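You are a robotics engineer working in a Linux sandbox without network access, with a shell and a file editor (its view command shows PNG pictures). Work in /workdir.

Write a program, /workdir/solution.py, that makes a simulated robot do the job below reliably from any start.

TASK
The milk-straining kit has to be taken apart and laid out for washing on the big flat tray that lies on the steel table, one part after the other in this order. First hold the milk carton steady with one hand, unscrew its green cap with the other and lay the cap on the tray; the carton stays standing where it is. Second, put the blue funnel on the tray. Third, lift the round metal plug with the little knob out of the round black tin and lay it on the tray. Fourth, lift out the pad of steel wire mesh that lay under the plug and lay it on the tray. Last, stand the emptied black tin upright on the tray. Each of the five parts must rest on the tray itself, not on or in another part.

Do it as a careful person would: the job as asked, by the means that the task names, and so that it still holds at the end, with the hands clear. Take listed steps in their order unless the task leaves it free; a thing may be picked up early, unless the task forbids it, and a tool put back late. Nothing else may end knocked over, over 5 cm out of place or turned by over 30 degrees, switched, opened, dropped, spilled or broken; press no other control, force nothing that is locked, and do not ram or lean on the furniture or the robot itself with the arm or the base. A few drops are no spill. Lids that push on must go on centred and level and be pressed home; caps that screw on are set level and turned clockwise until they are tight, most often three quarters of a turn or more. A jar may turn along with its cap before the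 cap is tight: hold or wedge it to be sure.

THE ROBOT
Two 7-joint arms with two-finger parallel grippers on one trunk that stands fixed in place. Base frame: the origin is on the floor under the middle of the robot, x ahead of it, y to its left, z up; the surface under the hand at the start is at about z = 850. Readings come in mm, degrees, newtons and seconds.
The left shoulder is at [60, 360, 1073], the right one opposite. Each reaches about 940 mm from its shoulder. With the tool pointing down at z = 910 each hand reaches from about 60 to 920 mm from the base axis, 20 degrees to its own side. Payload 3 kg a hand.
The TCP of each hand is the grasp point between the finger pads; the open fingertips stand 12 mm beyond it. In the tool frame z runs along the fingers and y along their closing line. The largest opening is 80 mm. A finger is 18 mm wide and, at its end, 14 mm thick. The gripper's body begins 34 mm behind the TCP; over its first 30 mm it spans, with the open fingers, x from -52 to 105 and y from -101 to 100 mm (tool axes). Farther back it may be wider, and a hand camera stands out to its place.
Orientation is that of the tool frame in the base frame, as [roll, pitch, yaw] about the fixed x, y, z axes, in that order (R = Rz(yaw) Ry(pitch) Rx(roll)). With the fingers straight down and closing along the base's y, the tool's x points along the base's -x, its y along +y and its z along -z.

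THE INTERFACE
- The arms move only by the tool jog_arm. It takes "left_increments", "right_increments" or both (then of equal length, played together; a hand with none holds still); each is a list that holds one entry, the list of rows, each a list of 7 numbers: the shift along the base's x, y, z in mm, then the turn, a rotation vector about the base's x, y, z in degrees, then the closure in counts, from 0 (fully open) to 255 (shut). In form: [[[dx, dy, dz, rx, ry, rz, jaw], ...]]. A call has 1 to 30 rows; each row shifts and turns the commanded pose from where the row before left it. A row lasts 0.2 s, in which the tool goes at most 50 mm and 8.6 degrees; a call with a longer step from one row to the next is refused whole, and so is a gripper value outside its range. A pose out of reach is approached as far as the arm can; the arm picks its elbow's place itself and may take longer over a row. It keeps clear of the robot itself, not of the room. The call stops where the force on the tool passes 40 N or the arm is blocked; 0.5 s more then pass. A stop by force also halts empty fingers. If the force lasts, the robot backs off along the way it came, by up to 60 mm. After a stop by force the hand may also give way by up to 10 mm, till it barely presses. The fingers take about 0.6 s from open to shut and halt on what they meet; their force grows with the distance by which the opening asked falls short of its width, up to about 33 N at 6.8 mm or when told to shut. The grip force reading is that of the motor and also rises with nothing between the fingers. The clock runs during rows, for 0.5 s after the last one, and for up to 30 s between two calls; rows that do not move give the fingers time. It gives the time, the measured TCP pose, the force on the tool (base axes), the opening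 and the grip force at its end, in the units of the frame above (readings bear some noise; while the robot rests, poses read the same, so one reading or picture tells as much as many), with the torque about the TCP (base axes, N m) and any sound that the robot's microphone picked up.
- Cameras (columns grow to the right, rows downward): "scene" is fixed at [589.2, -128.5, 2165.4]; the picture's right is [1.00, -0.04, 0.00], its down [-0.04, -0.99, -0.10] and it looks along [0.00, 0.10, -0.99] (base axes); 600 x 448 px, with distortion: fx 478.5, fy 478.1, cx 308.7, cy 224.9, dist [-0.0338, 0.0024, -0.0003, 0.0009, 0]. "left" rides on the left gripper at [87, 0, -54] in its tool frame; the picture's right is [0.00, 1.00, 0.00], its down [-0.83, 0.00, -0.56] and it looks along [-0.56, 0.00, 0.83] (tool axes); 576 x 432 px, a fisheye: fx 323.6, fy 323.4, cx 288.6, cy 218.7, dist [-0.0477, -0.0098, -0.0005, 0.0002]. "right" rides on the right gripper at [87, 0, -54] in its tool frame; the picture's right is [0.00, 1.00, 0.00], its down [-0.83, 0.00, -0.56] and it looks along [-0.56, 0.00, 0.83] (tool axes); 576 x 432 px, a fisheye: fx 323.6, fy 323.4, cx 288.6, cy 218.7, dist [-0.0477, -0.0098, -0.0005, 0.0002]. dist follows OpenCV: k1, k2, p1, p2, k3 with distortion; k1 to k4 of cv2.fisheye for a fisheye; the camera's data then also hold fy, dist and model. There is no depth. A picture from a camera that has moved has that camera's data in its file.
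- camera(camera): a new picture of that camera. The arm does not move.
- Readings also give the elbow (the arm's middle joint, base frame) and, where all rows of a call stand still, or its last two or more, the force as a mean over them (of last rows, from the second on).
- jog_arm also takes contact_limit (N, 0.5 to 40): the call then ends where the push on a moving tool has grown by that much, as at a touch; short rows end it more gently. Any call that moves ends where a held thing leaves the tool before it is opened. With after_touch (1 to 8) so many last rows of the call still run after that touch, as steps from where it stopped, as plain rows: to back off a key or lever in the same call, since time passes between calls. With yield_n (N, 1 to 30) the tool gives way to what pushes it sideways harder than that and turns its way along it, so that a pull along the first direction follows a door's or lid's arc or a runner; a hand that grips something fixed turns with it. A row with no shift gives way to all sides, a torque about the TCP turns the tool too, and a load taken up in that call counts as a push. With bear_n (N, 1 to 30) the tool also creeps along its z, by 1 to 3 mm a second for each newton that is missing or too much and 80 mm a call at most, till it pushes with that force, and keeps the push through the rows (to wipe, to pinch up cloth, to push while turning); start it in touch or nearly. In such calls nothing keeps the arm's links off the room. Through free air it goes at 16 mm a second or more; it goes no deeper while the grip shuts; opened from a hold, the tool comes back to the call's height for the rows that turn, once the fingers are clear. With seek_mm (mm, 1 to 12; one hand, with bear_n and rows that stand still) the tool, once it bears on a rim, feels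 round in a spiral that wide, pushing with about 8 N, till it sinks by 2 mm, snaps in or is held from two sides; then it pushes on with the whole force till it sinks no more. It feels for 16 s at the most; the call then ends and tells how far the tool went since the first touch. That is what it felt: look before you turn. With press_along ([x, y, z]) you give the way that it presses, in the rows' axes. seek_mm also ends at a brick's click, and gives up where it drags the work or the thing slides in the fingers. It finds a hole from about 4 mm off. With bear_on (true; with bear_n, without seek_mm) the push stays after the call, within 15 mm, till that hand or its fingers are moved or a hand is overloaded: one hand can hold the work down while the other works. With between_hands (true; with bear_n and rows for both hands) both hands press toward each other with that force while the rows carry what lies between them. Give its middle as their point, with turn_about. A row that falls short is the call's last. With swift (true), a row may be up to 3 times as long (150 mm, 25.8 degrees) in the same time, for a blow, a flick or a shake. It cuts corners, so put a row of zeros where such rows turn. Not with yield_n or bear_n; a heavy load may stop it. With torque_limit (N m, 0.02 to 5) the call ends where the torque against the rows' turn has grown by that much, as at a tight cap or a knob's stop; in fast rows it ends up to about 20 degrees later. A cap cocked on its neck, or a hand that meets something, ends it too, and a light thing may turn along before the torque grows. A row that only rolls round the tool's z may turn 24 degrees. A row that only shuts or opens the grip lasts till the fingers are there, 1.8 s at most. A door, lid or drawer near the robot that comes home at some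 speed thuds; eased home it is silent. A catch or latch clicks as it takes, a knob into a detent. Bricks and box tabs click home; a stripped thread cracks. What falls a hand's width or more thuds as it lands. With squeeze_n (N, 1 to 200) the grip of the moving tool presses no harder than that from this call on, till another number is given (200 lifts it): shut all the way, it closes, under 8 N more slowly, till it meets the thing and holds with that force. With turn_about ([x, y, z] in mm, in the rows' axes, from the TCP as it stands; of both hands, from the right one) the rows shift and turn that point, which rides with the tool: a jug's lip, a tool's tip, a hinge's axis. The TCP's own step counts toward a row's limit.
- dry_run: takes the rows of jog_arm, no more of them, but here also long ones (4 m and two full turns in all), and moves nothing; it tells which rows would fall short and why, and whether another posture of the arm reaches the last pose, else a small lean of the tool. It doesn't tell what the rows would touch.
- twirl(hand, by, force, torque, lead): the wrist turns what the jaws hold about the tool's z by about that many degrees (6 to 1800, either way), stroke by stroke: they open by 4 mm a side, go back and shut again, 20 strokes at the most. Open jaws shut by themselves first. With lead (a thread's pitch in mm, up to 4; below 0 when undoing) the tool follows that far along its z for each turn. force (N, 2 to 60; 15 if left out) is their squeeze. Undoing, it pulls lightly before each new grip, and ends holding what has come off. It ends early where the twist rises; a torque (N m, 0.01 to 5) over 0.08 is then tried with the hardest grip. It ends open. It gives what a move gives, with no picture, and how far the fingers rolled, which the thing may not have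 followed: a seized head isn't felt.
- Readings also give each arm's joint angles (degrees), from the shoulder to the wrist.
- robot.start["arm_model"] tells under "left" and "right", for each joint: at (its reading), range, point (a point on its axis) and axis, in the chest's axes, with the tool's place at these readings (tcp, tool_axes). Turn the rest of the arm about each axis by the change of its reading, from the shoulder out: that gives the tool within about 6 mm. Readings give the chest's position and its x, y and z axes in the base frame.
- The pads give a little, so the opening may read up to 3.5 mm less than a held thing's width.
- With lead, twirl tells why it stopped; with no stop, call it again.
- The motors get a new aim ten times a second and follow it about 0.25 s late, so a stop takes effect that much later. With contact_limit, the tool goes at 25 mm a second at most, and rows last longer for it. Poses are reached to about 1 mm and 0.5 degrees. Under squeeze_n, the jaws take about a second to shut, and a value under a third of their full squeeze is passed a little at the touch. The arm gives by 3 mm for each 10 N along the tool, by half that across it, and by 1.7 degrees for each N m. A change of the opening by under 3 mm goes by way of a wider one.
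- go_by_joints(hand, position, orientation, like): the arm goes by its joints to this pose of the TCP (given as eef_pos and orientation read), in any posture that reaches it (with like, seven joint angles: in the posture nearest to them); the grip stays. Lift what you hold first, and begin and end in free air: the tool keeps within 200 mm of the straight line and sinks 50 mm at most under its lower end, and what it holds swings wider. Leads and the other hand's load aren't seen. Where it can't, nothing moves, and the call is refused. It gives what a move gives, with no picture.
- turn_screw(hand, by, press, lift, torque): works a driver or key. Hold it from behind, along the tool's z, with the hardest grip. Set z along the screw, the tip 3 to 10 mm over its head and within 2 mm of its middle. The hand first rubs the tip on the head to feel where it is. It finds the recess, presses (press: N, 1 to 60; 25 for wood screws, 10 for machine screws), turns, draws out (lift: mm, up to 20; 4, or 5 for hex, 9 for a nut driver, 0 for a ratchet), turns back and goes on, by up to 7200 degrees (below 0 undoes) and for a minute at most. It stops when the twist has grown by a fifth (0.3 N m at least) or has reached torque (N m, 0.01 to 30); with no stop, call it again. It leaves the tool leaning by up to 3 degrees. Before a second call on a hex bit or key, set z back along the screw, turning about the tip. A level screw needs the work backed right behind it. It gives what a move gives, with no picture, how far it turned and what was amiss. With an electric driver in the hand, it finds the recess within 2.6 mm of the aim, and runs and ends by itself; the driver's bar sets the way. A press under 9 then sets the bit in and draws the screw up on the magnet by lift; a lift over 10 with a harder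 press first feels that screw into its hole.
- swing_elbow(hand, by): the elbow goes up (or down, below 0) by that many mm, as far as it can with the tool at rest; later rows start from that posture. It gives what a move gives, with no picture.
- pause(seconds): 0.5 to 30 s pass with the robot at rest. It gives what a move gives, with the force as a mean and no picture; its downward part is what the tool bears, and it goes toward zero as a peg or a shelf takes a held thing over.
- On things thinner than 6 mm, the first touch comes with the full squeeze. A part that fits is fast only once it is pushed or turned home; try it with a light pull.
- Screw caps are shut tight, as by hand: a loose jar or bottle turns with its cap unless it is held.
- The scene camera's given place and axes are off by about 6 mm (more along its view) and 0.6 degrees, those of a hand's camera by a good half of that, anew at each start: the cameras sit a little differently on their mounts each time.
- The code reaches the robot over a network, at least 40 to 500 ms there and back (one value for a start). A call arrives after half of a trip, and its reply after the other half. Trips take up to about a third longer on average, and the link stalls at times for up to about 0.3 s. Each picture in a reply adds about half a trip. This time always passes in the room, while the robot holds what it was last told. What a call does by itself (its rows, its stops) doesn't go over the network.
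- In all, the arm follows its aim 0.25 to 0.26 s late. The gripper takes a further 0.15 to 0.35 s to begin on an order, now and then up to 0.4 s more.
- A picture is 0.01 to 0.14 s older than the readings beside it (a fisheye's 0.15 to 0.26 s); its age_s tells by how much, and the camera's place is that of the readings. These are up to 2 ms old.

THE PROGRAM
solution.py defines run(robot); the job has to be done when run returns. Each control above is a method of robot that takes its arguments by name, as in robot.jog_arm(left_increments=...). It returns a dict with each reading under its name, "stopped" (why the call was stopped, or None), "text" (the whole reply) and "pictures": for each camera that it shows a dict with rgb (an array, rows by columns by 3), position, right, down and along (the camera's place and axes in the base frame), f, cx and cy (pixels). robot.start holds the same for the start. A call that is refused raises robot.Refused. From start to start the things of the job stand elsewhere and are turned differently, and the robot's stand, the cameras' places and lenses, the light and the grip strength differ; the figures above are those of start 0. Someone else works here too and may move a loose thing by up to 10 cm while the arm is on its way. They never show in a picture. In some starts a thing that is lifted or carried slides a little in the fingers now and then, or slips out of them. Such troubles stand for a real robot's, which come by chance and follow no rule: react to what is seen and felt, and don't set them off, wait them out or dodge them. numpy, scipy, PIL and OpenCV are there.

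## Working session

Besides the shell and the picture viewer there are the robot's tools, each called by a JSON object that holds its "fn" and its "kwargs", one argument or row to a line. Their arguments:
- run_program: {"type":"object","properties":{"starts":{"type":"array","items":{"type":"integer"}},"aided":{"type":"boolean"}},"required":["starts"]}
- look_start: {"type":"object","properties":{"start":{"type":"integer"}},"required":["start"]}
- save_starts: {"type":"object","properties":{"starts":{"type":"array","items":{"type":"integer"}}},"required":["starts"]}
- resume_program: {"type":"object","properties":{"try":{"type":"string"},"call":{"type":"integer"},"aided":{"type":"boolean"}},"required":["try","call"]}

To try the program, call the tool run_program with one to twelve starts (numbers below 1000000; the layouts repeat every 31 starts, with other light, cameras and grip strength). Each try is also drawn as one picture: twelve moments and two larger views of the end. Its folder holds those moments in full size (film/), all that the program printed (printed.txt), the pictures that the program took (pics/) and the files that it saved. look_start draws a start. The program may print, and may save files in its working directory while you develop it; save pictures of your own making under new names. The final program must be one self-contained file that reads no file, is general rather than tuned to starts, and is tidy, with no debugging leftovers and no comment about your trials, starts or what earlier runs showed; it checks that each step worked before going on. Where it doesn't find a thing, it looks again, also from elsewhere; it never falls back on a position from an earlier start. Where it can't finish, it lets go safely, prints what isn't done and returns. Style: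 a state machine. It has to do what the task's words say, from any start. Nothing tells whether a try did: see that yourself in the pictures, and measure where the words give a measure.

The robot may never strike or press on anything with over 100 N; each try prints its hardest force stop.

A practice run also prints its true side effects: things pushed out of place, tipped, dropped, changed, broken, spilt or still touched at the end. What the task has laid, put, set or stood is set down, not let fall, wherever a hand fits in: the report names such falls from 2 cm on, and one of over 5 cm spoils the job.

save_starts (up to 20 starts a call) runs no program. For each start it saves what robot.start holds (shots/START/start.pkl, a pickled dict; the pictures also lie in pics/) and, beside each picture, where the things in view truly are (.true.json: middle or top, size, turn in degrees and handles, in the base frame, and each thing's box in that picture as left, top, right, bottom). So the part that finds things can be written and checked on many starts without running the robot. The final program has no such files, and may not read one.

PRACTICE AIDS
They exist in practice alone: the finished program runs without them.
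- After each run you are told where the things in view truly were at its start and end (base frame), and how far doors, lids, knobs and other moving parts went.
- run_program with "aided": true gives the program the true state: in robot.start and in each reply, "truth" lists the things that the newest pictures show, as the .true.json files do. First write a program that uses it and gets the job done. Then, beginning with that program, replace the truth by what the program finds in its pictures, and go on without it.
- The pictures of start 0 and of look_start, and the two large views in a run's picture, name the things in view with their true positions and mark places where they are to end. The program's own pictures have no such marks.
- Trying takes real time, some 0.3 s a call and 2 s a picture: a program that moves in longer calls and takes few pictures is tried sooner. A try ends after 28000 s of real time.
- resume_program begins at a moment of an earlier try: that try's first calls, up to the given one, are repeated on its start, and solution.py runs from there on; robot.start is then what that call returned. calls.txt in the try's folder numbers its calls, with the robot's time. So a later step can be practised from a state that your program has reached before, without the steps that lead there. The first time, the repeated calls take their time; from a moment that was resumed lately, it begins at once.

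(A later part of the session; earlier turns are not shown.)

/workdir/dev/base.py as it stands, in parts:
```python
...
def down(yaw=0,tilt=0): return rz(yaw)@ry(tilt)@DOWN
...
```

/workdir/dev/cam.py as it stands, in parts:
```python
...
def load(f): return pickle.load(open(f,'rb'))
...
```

View /workdir/view/a.png

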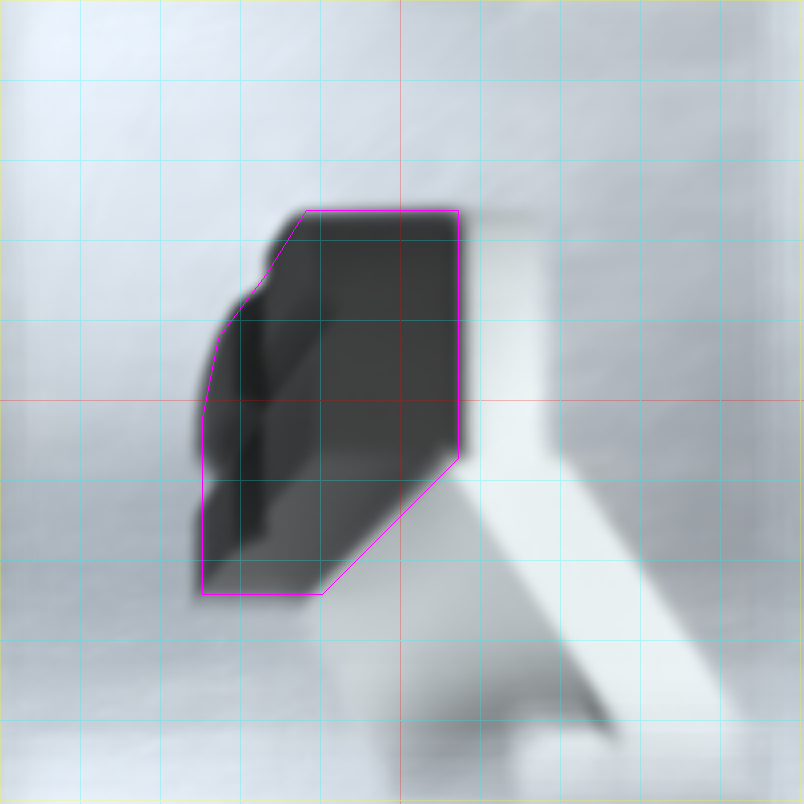

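```bash
mkdir -p /workdir/src; cd /workdir; cat > src/a_head.py <<'EOF'
"""Take the milk-straining kit apart and lay it out on the baking tray.

Lengths are in mm, angles in degrees, places in the base frame.  The file holds, in this order:
the sizes of the things, the model of the arms, the picture work, the planning, the motions,
and the state machine that does the job.
"""
from collections import namedtuple
from dataclasses import dataclass

import cv2
import numpy as np
from scipy import ndimage
from scipy.spatial.transform import Rotation

HANDS = ("left", "right")
OTHER = {"left": "right", "right": "left"}
SIDE = {"left": -1, "right": 1}

TABLE = 850.0
FLOOR = TABLE + 4            # the inside of the tray, and of the tin
CLUTTER = TABLE + 82         # other kitchenware on the table is taken to be this high
TRAY_HALF = np.array([300.0, 200.0])
TRAY_TOP = TABLE + 20
CARTON_HALF = np.array([45.0, 30.5])
CARTON_SHOULDER = TABLE + 188
COLLAR = TABLE + 194         # the white ring under the cap
CAP_TOP = TABLE + 206
TIN_WALL = 100.0             # radius of the middle of the tin's wall

# Outlines of the round parts as they stand: (radius, height over the foot).
PROFILE = {
    "cap": [(13.5, 0), (13.5, 11)],
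    "funnel": [(57.5, 0), (57.5, 8), (8.5, 70), (6, 125)],
    "plug": [(34, 1), (33, 4), (5, 10), (9, 21), (5, 27)],
    "pad": [(22, 2), (35, 11), (36, 18), (34, 25), (20, 33)],
    "tin": [(97, 0), (103, 75)],
}
PARTS = tuple(PROFILE)


class Trouble(Exception):
    """A step did not work."""


@dataclass
class Thing:
    """Where a thing is: the middle of its foot, the height it rests on, and its turn."""
    xy: np.ndarray
    z: float = TABLE
    yaw: float = 0.0
    lying: bool = False


def turn(axis, angle):
    return Rotation.from_euler(axis, angle, degrees=True).as_matrix()


def heading(angle):
    """The level unit vector(s) at this angle from the base's x."""
    return np.stack([np.cos(np.radians(angle)), np.sin(np.radians(angle))], -1)


def bearing(vector):
    vector = np.asarray(vector)
    return np.degrees(np.arctan2(vector[..., 1], vector[..., 0]))


def wrap(angle, period=360):
    return (angle + period / 2) % period - period / 2


def norm(vector):
    return np.linalg.norm(vector, axis=-1)


def local(xy, thing):
    """Level places in a thing's own axes."""
    return (np.asarray(xy) - thing.xy) @ turn("z", thing.yaw)[:2, :2]


def tool_axes(pose):
    """The tool's axes for poses (x, y, z, yaw, tilt, roll); zero angles point it straight down."""
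    angles = np.asarray(pose, float)[..., 3:]
    return Rotation.from_euler("ZYX", angles, degrees=True).as_matrix() @ np.diag([-1.0, 1, -1])


EOF
cat > src/b_arm.py <<'EOF'
# ---------------------------------------------------------------------------- the arms

CAMERA_AT = np.array([87.0, 0, -54])
CAMERA_AXES = np.array([[0, 1, 0], [-0.827, 0, -0.562], [-0.562, 0, 0.827]])

# The hand as balls (x, y, z, radius) in the tool's axes: fingers, body, block, camera, flange.
HAND_BALLS = np.array(
    [(0, s * y, z, r) for s in (-1, 1) for y, z, r in ((7, 2, 10), (47, 2, 10), (53, -20, 13))]
    + [(0, y, z, 25) for y in np.linspace(-79, 79, 7) for z in (-57, -90)]
    + [(-42, 0, -58, 20), (87, 0, -64, 21), (55, 0, -82, 12)]
    + [(0, s * 65, -133, 25) for s in (-1, 1)]
    + [(0, 0, z, 46) for z in (-140, -180, -220)])


def hand_balls(tcp, axes, balls=HAND_BALLS):
    """Balls that ride on the tool, placed for each of the poses."""
    centres = np.einsum("nij,kj->nki", axes, balls[:, :3]) + tcp[:, None]
    return np.concatenate([centres, np.broadcast_to(balls[:, 3:], centres.shape[:2] + (1,))], -1)


class Arm:
    """Kinematics and bulk of one arm; every method takes many postures at once."""

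    def __init__(self, start, hand):
        model = start["arm_model"][hand]
        chest, origin = np.array(start["chest axes"]).T, np.array(start["chest position"])
        self.side = SIDE[hand]
        self.at = np.array(model["at"])
        self.low, self.high = np.array(model["range"]).T
        self.points = np.array(model["point"]) @ chest.T + origin
        self.axes = np.array(model["axis"]) @ chest.T
        self.axes /= norm(self.axes)[:, None]
        self.tcp = chest @ model["tcp"] + origin
        self.tool = Rotation.from_matrix(chest @ np.array(model["tool_axes"]).T).as_matrix()
        self.shoulder = self.points[0, :2]

    def forward(self, q):
        """The tool's place and axes, and a point and the direction of each joint."""
        q = np.atleast_2d(q)
        rot, shift = np.tile(np.eye(3), (len(q), 1, 1)), np.zeros((len(q), 3))
        points, axes = [], []
        for i in range(7):
            point, axis = rot @ self.points[i] + shift, rot @ self.axes[i]
            step = Rotation.from_rotvec(axis * np.radians(q[:, i:i + 1] - self.at[i])).as_matrix()
            rot, shift = step @ rot, np.einsum("nij,nj->ni", step, shift - point) + point
            points.append(point)
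            axes.append(axis)
        return rot @ self.tcp + shift, rot @ self.tool, np.stack(points, 1), np.stack(axes, 1)

    def inverse(self, tcp, axes, seed, rounds=24):
        """Postures near the seeds, and how far each keeps off the joints' ends (-99: no solution)."""
        q = np.clip(np.atleast_2d(seed), self.low + 1, self.high - 1)
        for i in range(rounds + 1):
            at, rot, points, joints = self.forward(q)
            twist = Rotation.from_matrix(axes @ rot.transpose(0, 2, 1)).as_rotvec()
            error = np.concatenate([(tcp - at) / 300, twist], 1)
            if i == rounds:
                break
            jac_t = np.concatenate([np.cross(joints, at[:, None] - points) / 300, joints], 2)
            jac = jac_t.transpose(0, 2, 1)
            solve = jac_t @ np.linalg.inv(jac @ jac_t + 2e-3 * np.eye(6))
            ease = np.clip(self.low + 20 - q, 0, 20) - np.clip(q - self.high + 20, 0, 20)
            ease *= 0.004 * (i < rounds - 6)
            step = np.einsum("nij,nj->ni", solve, error - np.einsum("nij,nj->ni", jac, ease)) + ease
            step *= np.minimum(1, 0.4 / (np.abs(step).max(1, keepdims=True) + 1e-9))
            q = np.clip(q + np.degrees(step), self.low + 1, self.high - 1)
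        slack = np.minimum(q - self.low, self.high - q).min(1)
        return q, np.where(norm(error) < 0.006, slack, -99)

    def upright(self, poses):
        """The elbow-up postures for poses with the fingers more or less down, as inverse gives."""
        poses = np.atleast_2d(poses)
        out = poses[:, :2] - self.shoulder
        seed = np.zeros((len(poses), 7))
        seed[:, 0] = self.side * bearing(out)
        seed[:, 1] = np.interp(norm(out), [300, 800], [-30, 50])
        seed[:, 3] = np.interp(norm(out), [300, 800], [160, 50])
        seed[:, 5] = 180 - seed[:, 1] - seed[:, 3]
        seed[:, 6] = seed[:, 0] - self.side * poses[:, 3]
        q, slack = self.inverse(poses[:, :3], tool_axes(poses), seed)
        twisted = np.minimum(seed[:, 6] - self.low[6], self.high[6] - seed[:, 6])
        return q, np.where(np.abs(q[:, 2]) < 35, np.minimum(slack, twisted), -99)

    def links(self, q):
        """Balls round the arm from the shoulder to the wrist."""
        _, _, points, axes = self.forward(q)
        shoulder, upper, elbow, wrist = (points[:, i] for i in (0, 2, 3, 4))
        along = axes[:, 4] * np.sign(np.sum(axes[:, 4] * (wrist - elbow), 1))[:, None]
        bulge = self.side * axes[:, 5]
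        balls = [(shoulder + (upper - shoulder) * t, 68) for t in (0, 0.3, 0.6, 0.85)]
        balls += [(elbow + axes[:, 3] * d, 64) for d in (-50, 50)]
        balls += [(wrist - along * d + bulge * b, r) for d, b, r in (
            (330, 0, 64), (265, 0, 62), (205, 15, 60), (150, 60, 45), (100, 78, 42), (50, 85, 45),
            (0, 80, 54), (0, 0, 58))]
        balls.append((wrist + (points[:, 6] - wrist) * 0.3, 52))
        return np.stack([np.c_[c, np.full(len(c), r)] for c, r in balls], 1)

    def bulk(self, q):
        """Balls round the arm and its hand."""
        tcp, axes, _, _ = self.forward(q)
        return np.concatenate([self.links(q), hand_balls(tcp, axes)], 1)


# ---------------------------------------------------------------------------- clearance

def blocks(things):
    """The things as upright blocks with round corners: x, y, yaw, half sizes, radius, top."""
    rows = []
    for name, thing in things.items():
        if name == "tray":
            rows.append([*thing.xy, thing.yaw, *TRAY_HALF, 0, TRAY_TOP])
        elif name == "carton":
            rows.append([*thing.xy, thing.yaw, *CARTON_HALF, 0, CAP_TOP - 12])
            rows.append([*thing.xy, 0, 0, 0, 15, CAP_TOP])
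        elif name == "funnel" and thing.lying:
            rows.append([*thing.xy, thing.yaw, 25, 0, 62, thing.z + 110])
        elif name == "funnel":
            rows += [[*thing.xy, 0, 0, 0, r, thing.z + top]
                     for r, top in ((78, 5), (58, 20), (44, 40), (28, 62), (10, 125))]
        else:
            radius, top = np.max(PROFILE[name], 0)
            rows.append([*thing.xy, 0, 0, 0, radius, thing.z + top])
    return np.array(rows).reshape(-1, 7)


def level_gap(balls, solids):
    """The level distance from each ball's centre to each block (below 0 over it)."""
    dx, dy = balls[..., 0, None] - solids[:, 0], balls[..., 1, None] - solids[:, 1]
    cos, sin = heading(solids[:, 2]).T
    u, v = np.abs(dx * cos + dy * sin) - solids[:, 3], np.abs(dy * cos - dx * sin) - solids[:, 4]
    return (np.hypot(np.maximum(u, 0), np.maximum(v, 0)) + np.minimum(np.maximum(u, v), 0)
            - solids[:, 5])


def gap(balls, solids):
    """For each set of balls, the least free distance to the blocks."""
    side, up = level_gap(balls, solids), balls[..., 2, None] - solids[:, 6]
    free = np.hypot(np.maximum(side, 0), np.maximum(up, 0)) + np.minimum(np.maximum(side, up), 0)
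    return (free - balls[..., 3, None]).min((-1, -2), initial=999)


def apart(balls, others):
    """For each set of balls, the least free distance to one other set."""
    free = norm(balls[..., None, :3] - others[:, :3]) - balls[..., 3, None] - others[:, 3]
    return free.min((-1, -2))


EOF
cat > src/d_plan.py <<'EOF'
# ---------------------------------------------------------------------------- planning

Hold = namedtuple("Hold", "score hand tcp axes back joints")

# Ways to hold the carton from the side that stay under the hand that turns the cap:
# (slope of the fingers, height of the TCP, depth of the TCP in the carton, camera on top).
HOLD_STYLES = [(0, TABLE + 172, 22, False), (10, TABLE + 162, 20, False),
               (18, TABLE + 152, 17, False), (0, TABLE + 122, 22, True), (8, TABLE + 114, 16, True)]
STAND_OFF = 65               # the holding hand comes in along its fingers from this far back
CAP_GRIP = CAP_TOP + 2


def side_axes(direction, slope, camera_up):
    frame = turn("z", direction) @ turn("y", slope)
    z, x = frame[:, 0], frame[:, 2] * (1 if camera_up else -1)
    return np.stack([x, np.cross(z, x), z], 1)


def plan_holds(arms, things, hands=HANDS):
    """All ways to hold the carton while the other hand is on the cap, the roomiest first."""
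    carton = things["carton"]
    solids = blocks({n: t for n, t in things.items() if n not in ("carton", "cap")})
    carton_block = blocks({"carton": carton})
    random = np.random.default_rng(0)
    holds = []
    for hand in hands:
        arm, turner = arms[hand], arms[OTHER[hand]]
        yaw = bearing(carton.xy - turner.shoulder)
        q_cap, cap_slack = turner.upright([[*carton.xy, CAP_GRIP + up, yaw, 0, 0] for up in (0, 70)])
        if cap_slack.min() < 3:
            continue
        sweep = [(*(carton.xy + 80 * heading(a)), CAP_GRIP + up, 30)
                 for a in range(0, 360, 30) for up in (62, 110, 160)]
        taken = np.concatenate([*turner.links(q_cap), sweep, [(*carton.xy, CAP_GRIP + 220, 50)]])
        for direction in (carton.yaw, carton.yaw + 180):
            for slope, height, depth, camera_up in HOLD_STYLES:
                axes = side_axes(direction, slope, camera_up)
                tcp = np.r_[carton.xy - (CARTON_HALF[0] - depth) * heading(direction), height]
                back = tcp - STAND_OFF * np.r_[heading(direction), 0]
                seeds = random.uniform([-60, -50, -50, 70, -160, -20, -200],
                                       [90, 60, 50, 165, 160, 170, 110], (40, 7))
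                q, slack = arm.inverse(tcp, axes, seeds, 40)
                q, slack = q[slack > 4], slack[slack > 4]
                if not len(q):
                    continue
                q_back, slack_back = arm.inverse(back, axes, q)
                q_up, slack_up = arm.inverse(back + [0, 0, 130], axes, q_back)
                links = np.concatenate([arm.links(q), arm.links(q_back)], 1)
                hand_room = gap(hand_balls(np.array([tcp, back]), np.array([axes, axes])), solids)
                score = np.min([
                    np.minimum(np.minimum(slack, slack_back), slack_up + 3) * 2.5,
                    apart(links, taken) * 0.8,
                    gap(links, np.concatenate([solids, carton_block])),
                    (links[..., 2] - links[..., 3]).min(1) - CLUTTER + 15,
                    np.full(len(q), min(hand_room.min() * 1.5, 40))], 0)
                elbow = arm.forward(q)[2][:, 3, 2]
                score += 0.03 * (elbow - 1390) - 0.04 * np.abs(q[:, 2]) - 8 * camera_up
                best = score.argmax()
                holds.append(Hold(score[best], hand, tcp, axes, back, q_back[best]))
    return sorted(holds, key=lambda hold: -hold.score)


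EOF
cat > dev/truth.py <<'EOF'
import json,pickle,numpy as np
NAMES={'carton':'long life milk carton','funnel':'funnel','tray':'baking tray','tin':'cake tin','plug':'plug','pad':'steel scourer','cap':'lid'}
def truth(s):
    T={}
    for c in ['scene','left','right']:
        for x in json.load(open(f'/workdir/shots/{s}/pics/000_{c}.true.json'))['things']: T[x['name']]=x
    return T
def start(s): return pickle.load(open(f'/workdir/shots/{s}/start.pkl','rb'))
def txy(n,t):
    xy=np.array(t['centre'][:2],float)
    if n=='funnel' and t['tilt']<20: xy=xy-10*np.array([np.cos(np.radians(t['yaw'])),np.sin(np.radians(t['yaw']))])
    return xy
def things(S,s,names=('carton','funnel','tray','tin')):
    T=truth(s); return {n:S.Thing(txy(n,T[NAMES[n]]),850.,T[NAMES[n]]['yaw']) for n in names}
EOF
cat > dev/t_hold.py <<'EOF'
import sys,time; sys.path[:0]=['/workdir/dev','/tmp']
import lib as S, numpy as np
from truth import *
np.set_printoptions(precision=0,suppress=True,linewidth=170)
for s in range(31):
    st=start(s); arms={h:S.Arm(st,h) for h in S.HANDS}; th=things(S,s); t=time.time()
    H=S.plan_holds(arms,th); h=H[0]
    print(s,th['carton'].xy,th['carton'].yaw,f'{time.time()-t:.1f}s',h.hand,round(h.score),'head',round(float(S.bearing(h.axes[:,2]))),h.tcp[2],h.joints,[(x.hand[0],round(x.score)) for x in H[1:7]])
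EOF
cat src/a_head.py src/b_arm.py src/d_plan.py > /tmp/lib.py; python3 dev/t_hold.py
```

```text
0 [475.  45.] 71.0 0.9s left 39 head -109 1022.0 [   4.   16.   -2.  127.   77.  100. -145.] [('l', 29), ('l', 29), ('r', 26), ('l', 24), ('l', 23), ('l', 22)]
1 [413. -45.] -152.0 1.0s left 36 head -152 1022.0 [   6.   42.   19.   88.   53.  115. -133.] [('l', 31), ('l', 30), ('l', 29), ('l', 25), ('l', 22), ('l', 21)]
2 [ 485. -154.] 163.0 0.9s right 31 head 163 1022.0 [ -25.   71.   58.   62.   16.  133. -115.] [('r', 30), ('l', 27), ('l', 27), ('r', 19), ('l', 11), ('r', 10)]
3 [318. -73.] 19.0 1.0s left 37 head -161 1022.0 [  20.   36.   11.   97.   55.  116. -138.] [('l', 31), ('l', 31), ('r', 30), ('l', 29), ('l', 28), ('l', 28)]
4 [347. -96.] 0.0 1.0s left 33 head 180 1022.0 [  14.   66.   39.   57.   34.  128. -118.] [('r', 32), ('l', 31), ('l', 31), ('l', 31), ('l', 26), ('r', 26)]
5 [ 349. -191.] -169.0 0.9s left 35 head -169 1022.0 [  36.   63.    2.   51.   69.  128. -120.] [('l', 31), ('r', 29), ('r', 28), ('l', 26), ('l', 26), ('l', 24)]
6 [ 425. -138.] -95.0 1.2s left 36 head -95 1022.0 [  43.    8.  -13.  140.  112.   78. -149.] [('l', 31), ('l', 29), ('r', 21), ('l', 10), ('r', 2), ('r', -3)]
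7 [462.  36.] 160.0 1.1s right 34 head 160 1022.0 [   7.   60.   24.   59.   47.  126. -122.] [('r', 31), ('r', 25), ('r', 24), ('r', 24), ('r', 23), ('r', 23)]
8 [411. -18.] -88.0 1.3s right 4 head 92 1022.0 [  22.   -4.  -13.  154.   95.   86. -151.] [('r', -7), ('r', -7), ('l', -10), ('l', -13), ('l', -16), ('r', -20)]
9 [377.   9.] 146.0 1.3s right 37 head 146 1022.0 [   3.   30.   16.  107.   55.  111. -140.] [('r', 31), ('r', 29), ('r', 29), ('r', 28), ('r', 23), ('r', 22)]
10 [ 541. -121.] 94.0 1.1s left 39 head -86 1022.0 [  28.   15.   -4.  129.  114.   74. -147.] [('r', 38), ('r', 31), ('r', 31), ('r', 30), ('l', 30), ('r', 29)]
11 [388. -63.] 137.0 1.0s right 37 head 137 1022.0 [  -6.   24.   14.  116.   55.  111. -144.] [('r', 30), ('r', 29), ('r', 29), ('r', 29), ('r', 24), ('r', 19)]
12 [532.  97.] -82.0 0.9s right 38 head 98 1022.0 [  23.   20.   -4.  122.   99.   85. -142.] [('r', 30), ('r', 30), ('r', 30), ('r', 28), ('l', 27), ('l', 26)]
13 [328.  17.] -177.0 0.7s left 34 head -177 1022.0 [  -8.   51.   46.   89.   27.  121. -128.] [('r', 34), ('l', 32), ('l', 32), ('r', 32), ('r', 32), ('l', 31)]
14 [523.  14.] 158.0 0.6s left 18 head -22 1022.0 [  38.  -10.   10.  159. -151.   62. -193.] [('l', 18), ('l', 13), ('r', 12), ('l', 9), ('r', 8), ('l', 7)]
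15 [322. -20.] 136.0 0.9s right 33 head 136 1022.0 [  18.   15.   -5.  129.   63.  110. -149.] [('r', 27), ('r', 23), ('r', 22), ('r', 16), ('r', 11), ('r', 6)]
16 [371. -72.] 156.0 0.8s right 31 head 156 1012.0 [ -42.   55.   69.  107.   15.   99. -120.] [('r', 31), ('r', 29), ('r', 28), ('l', 28), ('l', 27), ('l', 27)]
17 [451.  65.] 125.0 0.8s right 38 head 125 1022.0 [  21.   27.   -6.  111.   78.  104. -140.] [('r', 32), ('r', 30), ('r', 29), ('r', 29), ('l', -10), ('l', -13)]
18 [ 478. -136.] 135.0 0.7s right 37 head 135 1022.0 [ -19.   36.   20.   98.   48.  117. -138.] [('r', 29), ('r', 28), ('r', 28), ('r', 21), ('r', 20), ('r', 18)]
19 [412.   6.] 135.0 0.8s right 37 head 135 1022.0 [  18.   27.   -6.  111.   67.  113. -143.] [('r', 30), ('r', 30), ('r', 30), ('r', 29), ('r', -17), ('r', -20)]
20 [400. -71.] 178.0 1.4s right 32 head 178 1022.0 [ -16.   68.   60.   73.   14.  130. -116.] [('l', 31), ('l', 31), ('r', 29), ('l', 21), ('r', 19), ('r', 17)]
21 [510. -29.] -138.0 0.9s left 36 head -138 1022.0 [  14.   45.   -1.   81.   68.  118. -132.] [('l', 30), ('l', 29), ('l', 27), ('l', 24), ('l', 24), ('l', 23)]
22 [ 337. -105.] -78.0 1.1s right 33 head 102 1022.0 [  -2.   -7.   -6.  158.   72.   99. -152.] [('r', 29), ('r', 27), ('r', 27), ('r', 26), ('l', 25), ('l', 24)]
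23 [ 532. -113.] -66.0 1.0s right 38 head 114 1022.0 [  -3.   28.   -2.  109.   69.  110. -141.] [('l', 34), ('r', 30), ('r', 30), ('r', 29), ('r', 28), ('l', 23)]
24 [ 521. -294.] 72.0 0.3s left 36 head -108 1022.0 [  39.   38.   -4.   93.  104.   78. -132.] [('l', 30), ('l', 29), ('l', 27), ('l', 27)]
25 [319.  13.] 48.0 0.8s left 26 head 48 1002.0 [-25. -74.  96. 119.   6.  82. 101.] [('l', 11), ('l', 9), ('l', 3), ('l', 2), ('l', -8), ('l', -8)]
26 [361.  68.] 39.0 0.9s left 27 head 39 1002.0 [-15. -69.  93. 139.   0.  64. 101.] [('l', 24), ('l', 23), ('r', 22), ('l', 22), ('l', 18), ('r', 17)]
27 [321.  28.] -23.0 1.1s right 37 head 157 1022.0 [   7.   31.   20.  106.   51.  113. -140.] [('r', 32), ('r', 29), ('l', 29), ('r', 28), ('r', 28), ('r', 28)]
28 [515. -26.] -176.0 0.7s right 31 head 4 964.0 [  59.    2.   -0.  153. -119.   68.  -22.] [('r', 31), ('l', 31), ('l', 31), ('r', 29), ('l', 24), ('r', 19)]
29 [292.  55.] 10.0 0.9s left 36 head -170 1022.0 [ -16.   37.   44.  108.   32.  115. -137.] [('r', 33), ('l', 32), ('l', 32), ('r', 32), ('r', 31), ('l', 31)]
30 [467. -35.] -31.0 0.7s right 35 head 149 1022.0 [  -8.   47.   27.   83.   45.  118. -130.] [('r', 32), ('r', 28), ('r', 27), ('r', 27), ('l', -9), ('l', -11)]
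```

```bash
cd /workdir; python3 - <<'EOF'
import re
p='src/b_arm.py'; s=open(p).read()
s=s.replace("[(-42, 0, -58, 20), (87, 0, -64, 21), (55, 0, -82, 12)]","[(-38, 0, -55, 18), (-38, 0, -72, 18), (92, 0, -66, 21), (55, 0, -84, 12)]")
open(p,'w').write(s)
p='src/d_plan.py'; s=open(p).read()
s=s.replace("""[(0, TABLE + 172, 22, False), (10, TABLE + 162, 20, False),
               (18, TABLE + 152, 17, False), (0, TABLE + 122, 22, True), (8, TABLE + 114, 16, True)]""","""[(0, TABLE + 172, 22, False), (5, TABLE + 170, 22, False), (10, TABLE + 164, 20, False),
               (18, TABLE + 155, 17, False), (25, TABLE + 145, 14, False),
               (0, TABLE + 120, 22, True), (8, TABLE + 112, 16, True)]""")
open(p,'w').write(s)
EOF
cat src/a_head.py src/b_arm.py src/d_plan.py | sed 's/^                holds.append(Hold/                if DBG: print(hand,direction,slope,camera_up,q[best].round(),slack[best].round(),slack_back[best].round(),slack_up[best].round(),"arm",apart(links, taken)[best].round(),"links",gap(links, np.concatenate([solids, carton_block]))[best].round(),(links[..., 2] - links[..., 3]).min(1)[best].round(),"hand",hand_room.round())\n&/' > /tmp/lib.py; echo "DBG=1" >> /tmp/lib.py
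python3 - <<'EOF'
import sys,time; sys.path[:0]=['/workdir/dev','/tmp']
import lib as S, numpy as np
from truth import *
np.set_printoptions(precision=0,suppress=True,linewidth=170)
for s in (8,14):
    st=start(s); arms={h:S.Arm(st,h) for h in S.HANDS}; th=things(S,s)
    H=S.plan_holds(arms,th); print()
EOF
```

```text
left -88.0 0 False [  27.   -2.   -1.  151.  115.   76. -153.] 23.0 18.0 19.0 arm 47.0 links 99.0 1005.0 hand [  6. -16.]
left -88.0 5 False [  27.   -4.    0.  151.  113.   70. -150.] 23.0 18.0 20.0 arm 40.0 links 102.0 1005.0 hand [ -0. -12.]
left -88.0 10 False [  29.   -5.    0.  151.  111.   65. -148.] 23.0 18.0 20.0 arm 35.0 links 100.0 1005.0 hand [ -7. -11.]
left -88.0 18 False [  26.   -6.    5.  150.  107.   57. -143.] 24.0 18.0 21.0 arm 26.0 links 96.0 1005.0 hand [-8. -8.]
left -88.0 25 False [  24.   -7.    9.  149.  103.   50. -139.] 25.0 19.0 22.0 arm 7.0 links 90.0 1005.0 hand [-6. -6.]
left -88.0 0 True [ 20.   8.   6. 150. 115.  79.  20.] 24.0 19.0 17.0 arm 70.0 links 51.0 976.0 hand [ -1. -11.]
left -88.0 8 True [ 27.   4.   0. 150. 113.  71.  23.] 24.0 19.0 18.0 arm 59.0 links 65.0 990.0 hand [ -4. -11.]
left 92.0 0 False [  41.   62.   42.   60.  -65.  159. -205.] 4.0 -99.0 -99.0 arm -79.0 links 61.0 970.0 hand [ 4. -2.]
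left 92.0 5 False [  44.   56.   32.   63.  -55.  150. -205.] 4.0 -99.0 -99.0 arm -73.0 links 72.0 977.0 hand [14. -3.]
left 92.0 10 False [  47.   52.   25.   66.  -48.  143. -205.] 4.0 -99.0 -99.0 arm -76.0 links 80.0 1005.0 hand [20. -5.]
left 92.0 18 False [104.  72. -73.  75.   6. 119. 114.] 5.0 5.0 -99.0 arm 43.0 links 78.0 979.0 hand [21. -3.]
left 92.0 25 False [  53.   41.   11.   76.  -33.  123. -205.] 4.0 2.0 -99.0 arm -84.0 links 91.0 1005.0 hand [15.  2.]
left 92.0 0 True [ 63.  58.  -1.  63. -42. 141. -35.] 38.0 -99.0 -99.0 arm -41.0 links 20.0 882.0 hand [-28. -30.]
left 92.0 8 True [ 65.  55.  -4.  66. -35. 134. -33.] 44.0 -99.0 -99.0 arm -44.0 links 30.0 918.0 hand [-28. -25.]
right -88.0 0 False [106.  66. -64.  86. -16. 117. 115.] 4.0 14.0 25.0 arm 65.0 links 6.0 914.0 hand [  6. -16.]
right -88.0 5 False [108.  67. -68.  87. -10. 115. 114.] 5.0 14.0 25.0 arm 57.0 links 20.0 931.0 hand [ -0. -12.]
right -88.0 10 False [110.  68. -70.  88.  -5. 112. 114.] 5.0 13.0 24.0 arm 52.0 links 33.0 945.0 hand [ -7. -11.]
right -88.0 18 False [111.  66. -72.  90.   1. 109. 115.] 4.0 11.0 21.0 arm 41.0 links 55.0 968.0 hand [-8. -8.]
right -88.0 25 False [113.  67. -76.  93.   8. 105. 114.] 5.0 10.0 19.0 arm 31.0 links 70.0 985.0 hand [-6. -6.]
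right -88.0 0 True [-92. -55. 144.  83. -27. 122. -46.] 20.0 20.0 24.0 arm 26.0 links 4.0 905.0 hand [ -1. -11.]
right -88.0 8 True [ 90.  53. -38.  84. -22. 117. -45.] 46.0 35.0 43.0 arm 19.0 links 25.0 933.0 hand [ -4. -11.]
right 92.0 0 False [  14.   -2.    5.  152.  105.   82. -151.] 22.0 20.0 20.0 arm 47.0 links 61.0 1005.0 hand [ 4. -2.]
right 92.0 5 False [  21.   -4.   -1.  152.  103.   76. -149.] 22.0 19.0 21.0 arm 39.0 links 72.0 1005.0 hand [14. -3.]
right 92.0 10 False [  25.   -6.   -3.  152.  101.   70. -146.] 22.0 19.0 22.0 arm 34.0 links 78.0 1005.0 hand [20. -5.]
right 92.0 18 False [  15.   -8.    9.  151.   98.   64. -142.] 23.0 19.0 22.0 arm 24.0 links 89.0 1005.0 hand [21. -3.]
right 92.0 25 False [  23.   -8.    4.  151.   93.   56. -138.] 23.0 19.0 23.0 arm 7.0 links 90.0 1005.0 hand [15.  2.]
right 92.0 0 True [ 20.   7.  -1. 150. 106.  84.  22.] 24.0 21.0 19.0 arm 69.0 links 16.0 975.0 hand [-28. -30.]
right 92.0 8 True [ 24.   4.  -4. 151. 103.  75.  25.] 23.0 21.0 19.0 arm 59.0 links 29.0 990.0 hand [-28. -25.]

left 338.0 0 False [  45.   -1.   -1.  149. -155.   60. -193.] 9.0 13.0 8.0 arm 43.0 links 106.0 1005.0 hand [30. 11.]
left 338.0 5 False [  16.   -2.   26.  147. -154.   52. -194.] 10.0 15.0 16.0 arm 34.0 links 104.0 1005.0 hand [27. 11.]
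left 338.0 10 False [  31.   -2.   10.  145. -153.   46. -196.] 11.0 14.0 11.0 arm 27.0 links 102.0 1005.0 hand [23. 12.]
left 338.0 18 False [  35.   -2.    5.  143. -150.   35. -200.] 9.0 10.0 12.0 arm 16.0 links 97.0 1005.0 hand [20. 14.]
left 338.0 25 False [-47. -64.  95. 137. 153.  20. -87.] 11.0 13.0 28.0 arm 38.0 links 99.0 1004.0 hand [17. 16.]
left 338.0 0 True [  37.    8.    7.  149. -156.   68.  -10.] 8.0 12.0 16.0 arm 67.0 links 56.0 979.0 hand [ 9. 14.]
left 338.0 8 True [  42.    5.    2.  147. -155.   57.  -11.] 9.0 13.0 19.0 arm 54.0 links 71.0 994.0 hand [18. 14.]
right 158.0 0 False [  21.   56.   -4.   61.   64.  133. -129.] 43.0 -99.0 -99.0 arm 20.0 links 48.0 951.0 hand [39. 39.]
right 158.0 5 False [  18.   54.    3.   63.   56.  128. -130.] 45.0 -99.0 -99.0 arm 18.0 links 80.0 998.0 hand [43. 43.]
right 158.0 10 False [  18.   52.    3.   64.   53.  125. -132.] 47.0 -99.0 -99.0 arm 9.0 links 79.0 1001.0 hand [44. 44.]
right 158.0 18 False [  18.   49.    5.   67.   46.  118. -134.] 50.0 19.0 -99.0 arm -6.0 links 83.0 1005.0 hand [47. 47.]
right 158.0 25 False [  22.   46.   -1.   70.   44.  114. -137.] 53.0 34.0 -99.0 arm -27.0 links 90.0 1005.0 hand [49. 49.]
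right 158.0 0 True [ 20.  62.  -2.  59.  61. 131.  48.] 37.0 -99.0 -99.0 arm 18.0 links 44.0 935.0 hand [44. 44.]
right 158.0 8 True [ 17.  59.   4.  61.  51. 124.  46.] 40.0 -99.0 -99.0 arm 13.0 links 47.0 942.0 hand [44. 44.]
right 338.0 0 False [ -12.   73.   83.  131. -154.  136.  114.] 5.0 5.0 15.0 arm 60.0 links 88.0 930.0 hand [30. 11.]
right 338.0 5 False [ -13.   75.   86.  131. -151.  135.  114.] 5.0 6.0 16.0 arm 56.0 links 80.0 945.0 hand [27. 11.]
right 338.0 10 False [-47. -72.  95. 132. -21.  25. 106.] 13.0 18.0 29.0 arm 55.0 links 101.0 936.0 hand [23. 12.]
right 338.0 18 False [-48. -65.  96. 132. -18.  25. 101.] 18.0 19.0 30.0 arm 48.0 links 99.0 954.0 hand [20. 14.]
right 338.0 25 False [-47. -70.  97. 132.  11.  25.  78.] 29.0 27.0 32.0 arm 57.0 links 86.0 941.0 hand [17. 16.]
right 338.0 0 True [ 64.  24.  -3. 124. -95.  85. -32.] 50.0 49.0 47.0 arm 65.0 links 66.0 949.0 hand [ 9. 14.]
right 338.0 8 True [ 59.  22.   1. 125. -92.  79. -34.] 49.0 49.0 48.0 arm 63.0 links 79.0 964.0 hand [18. 14.]
```

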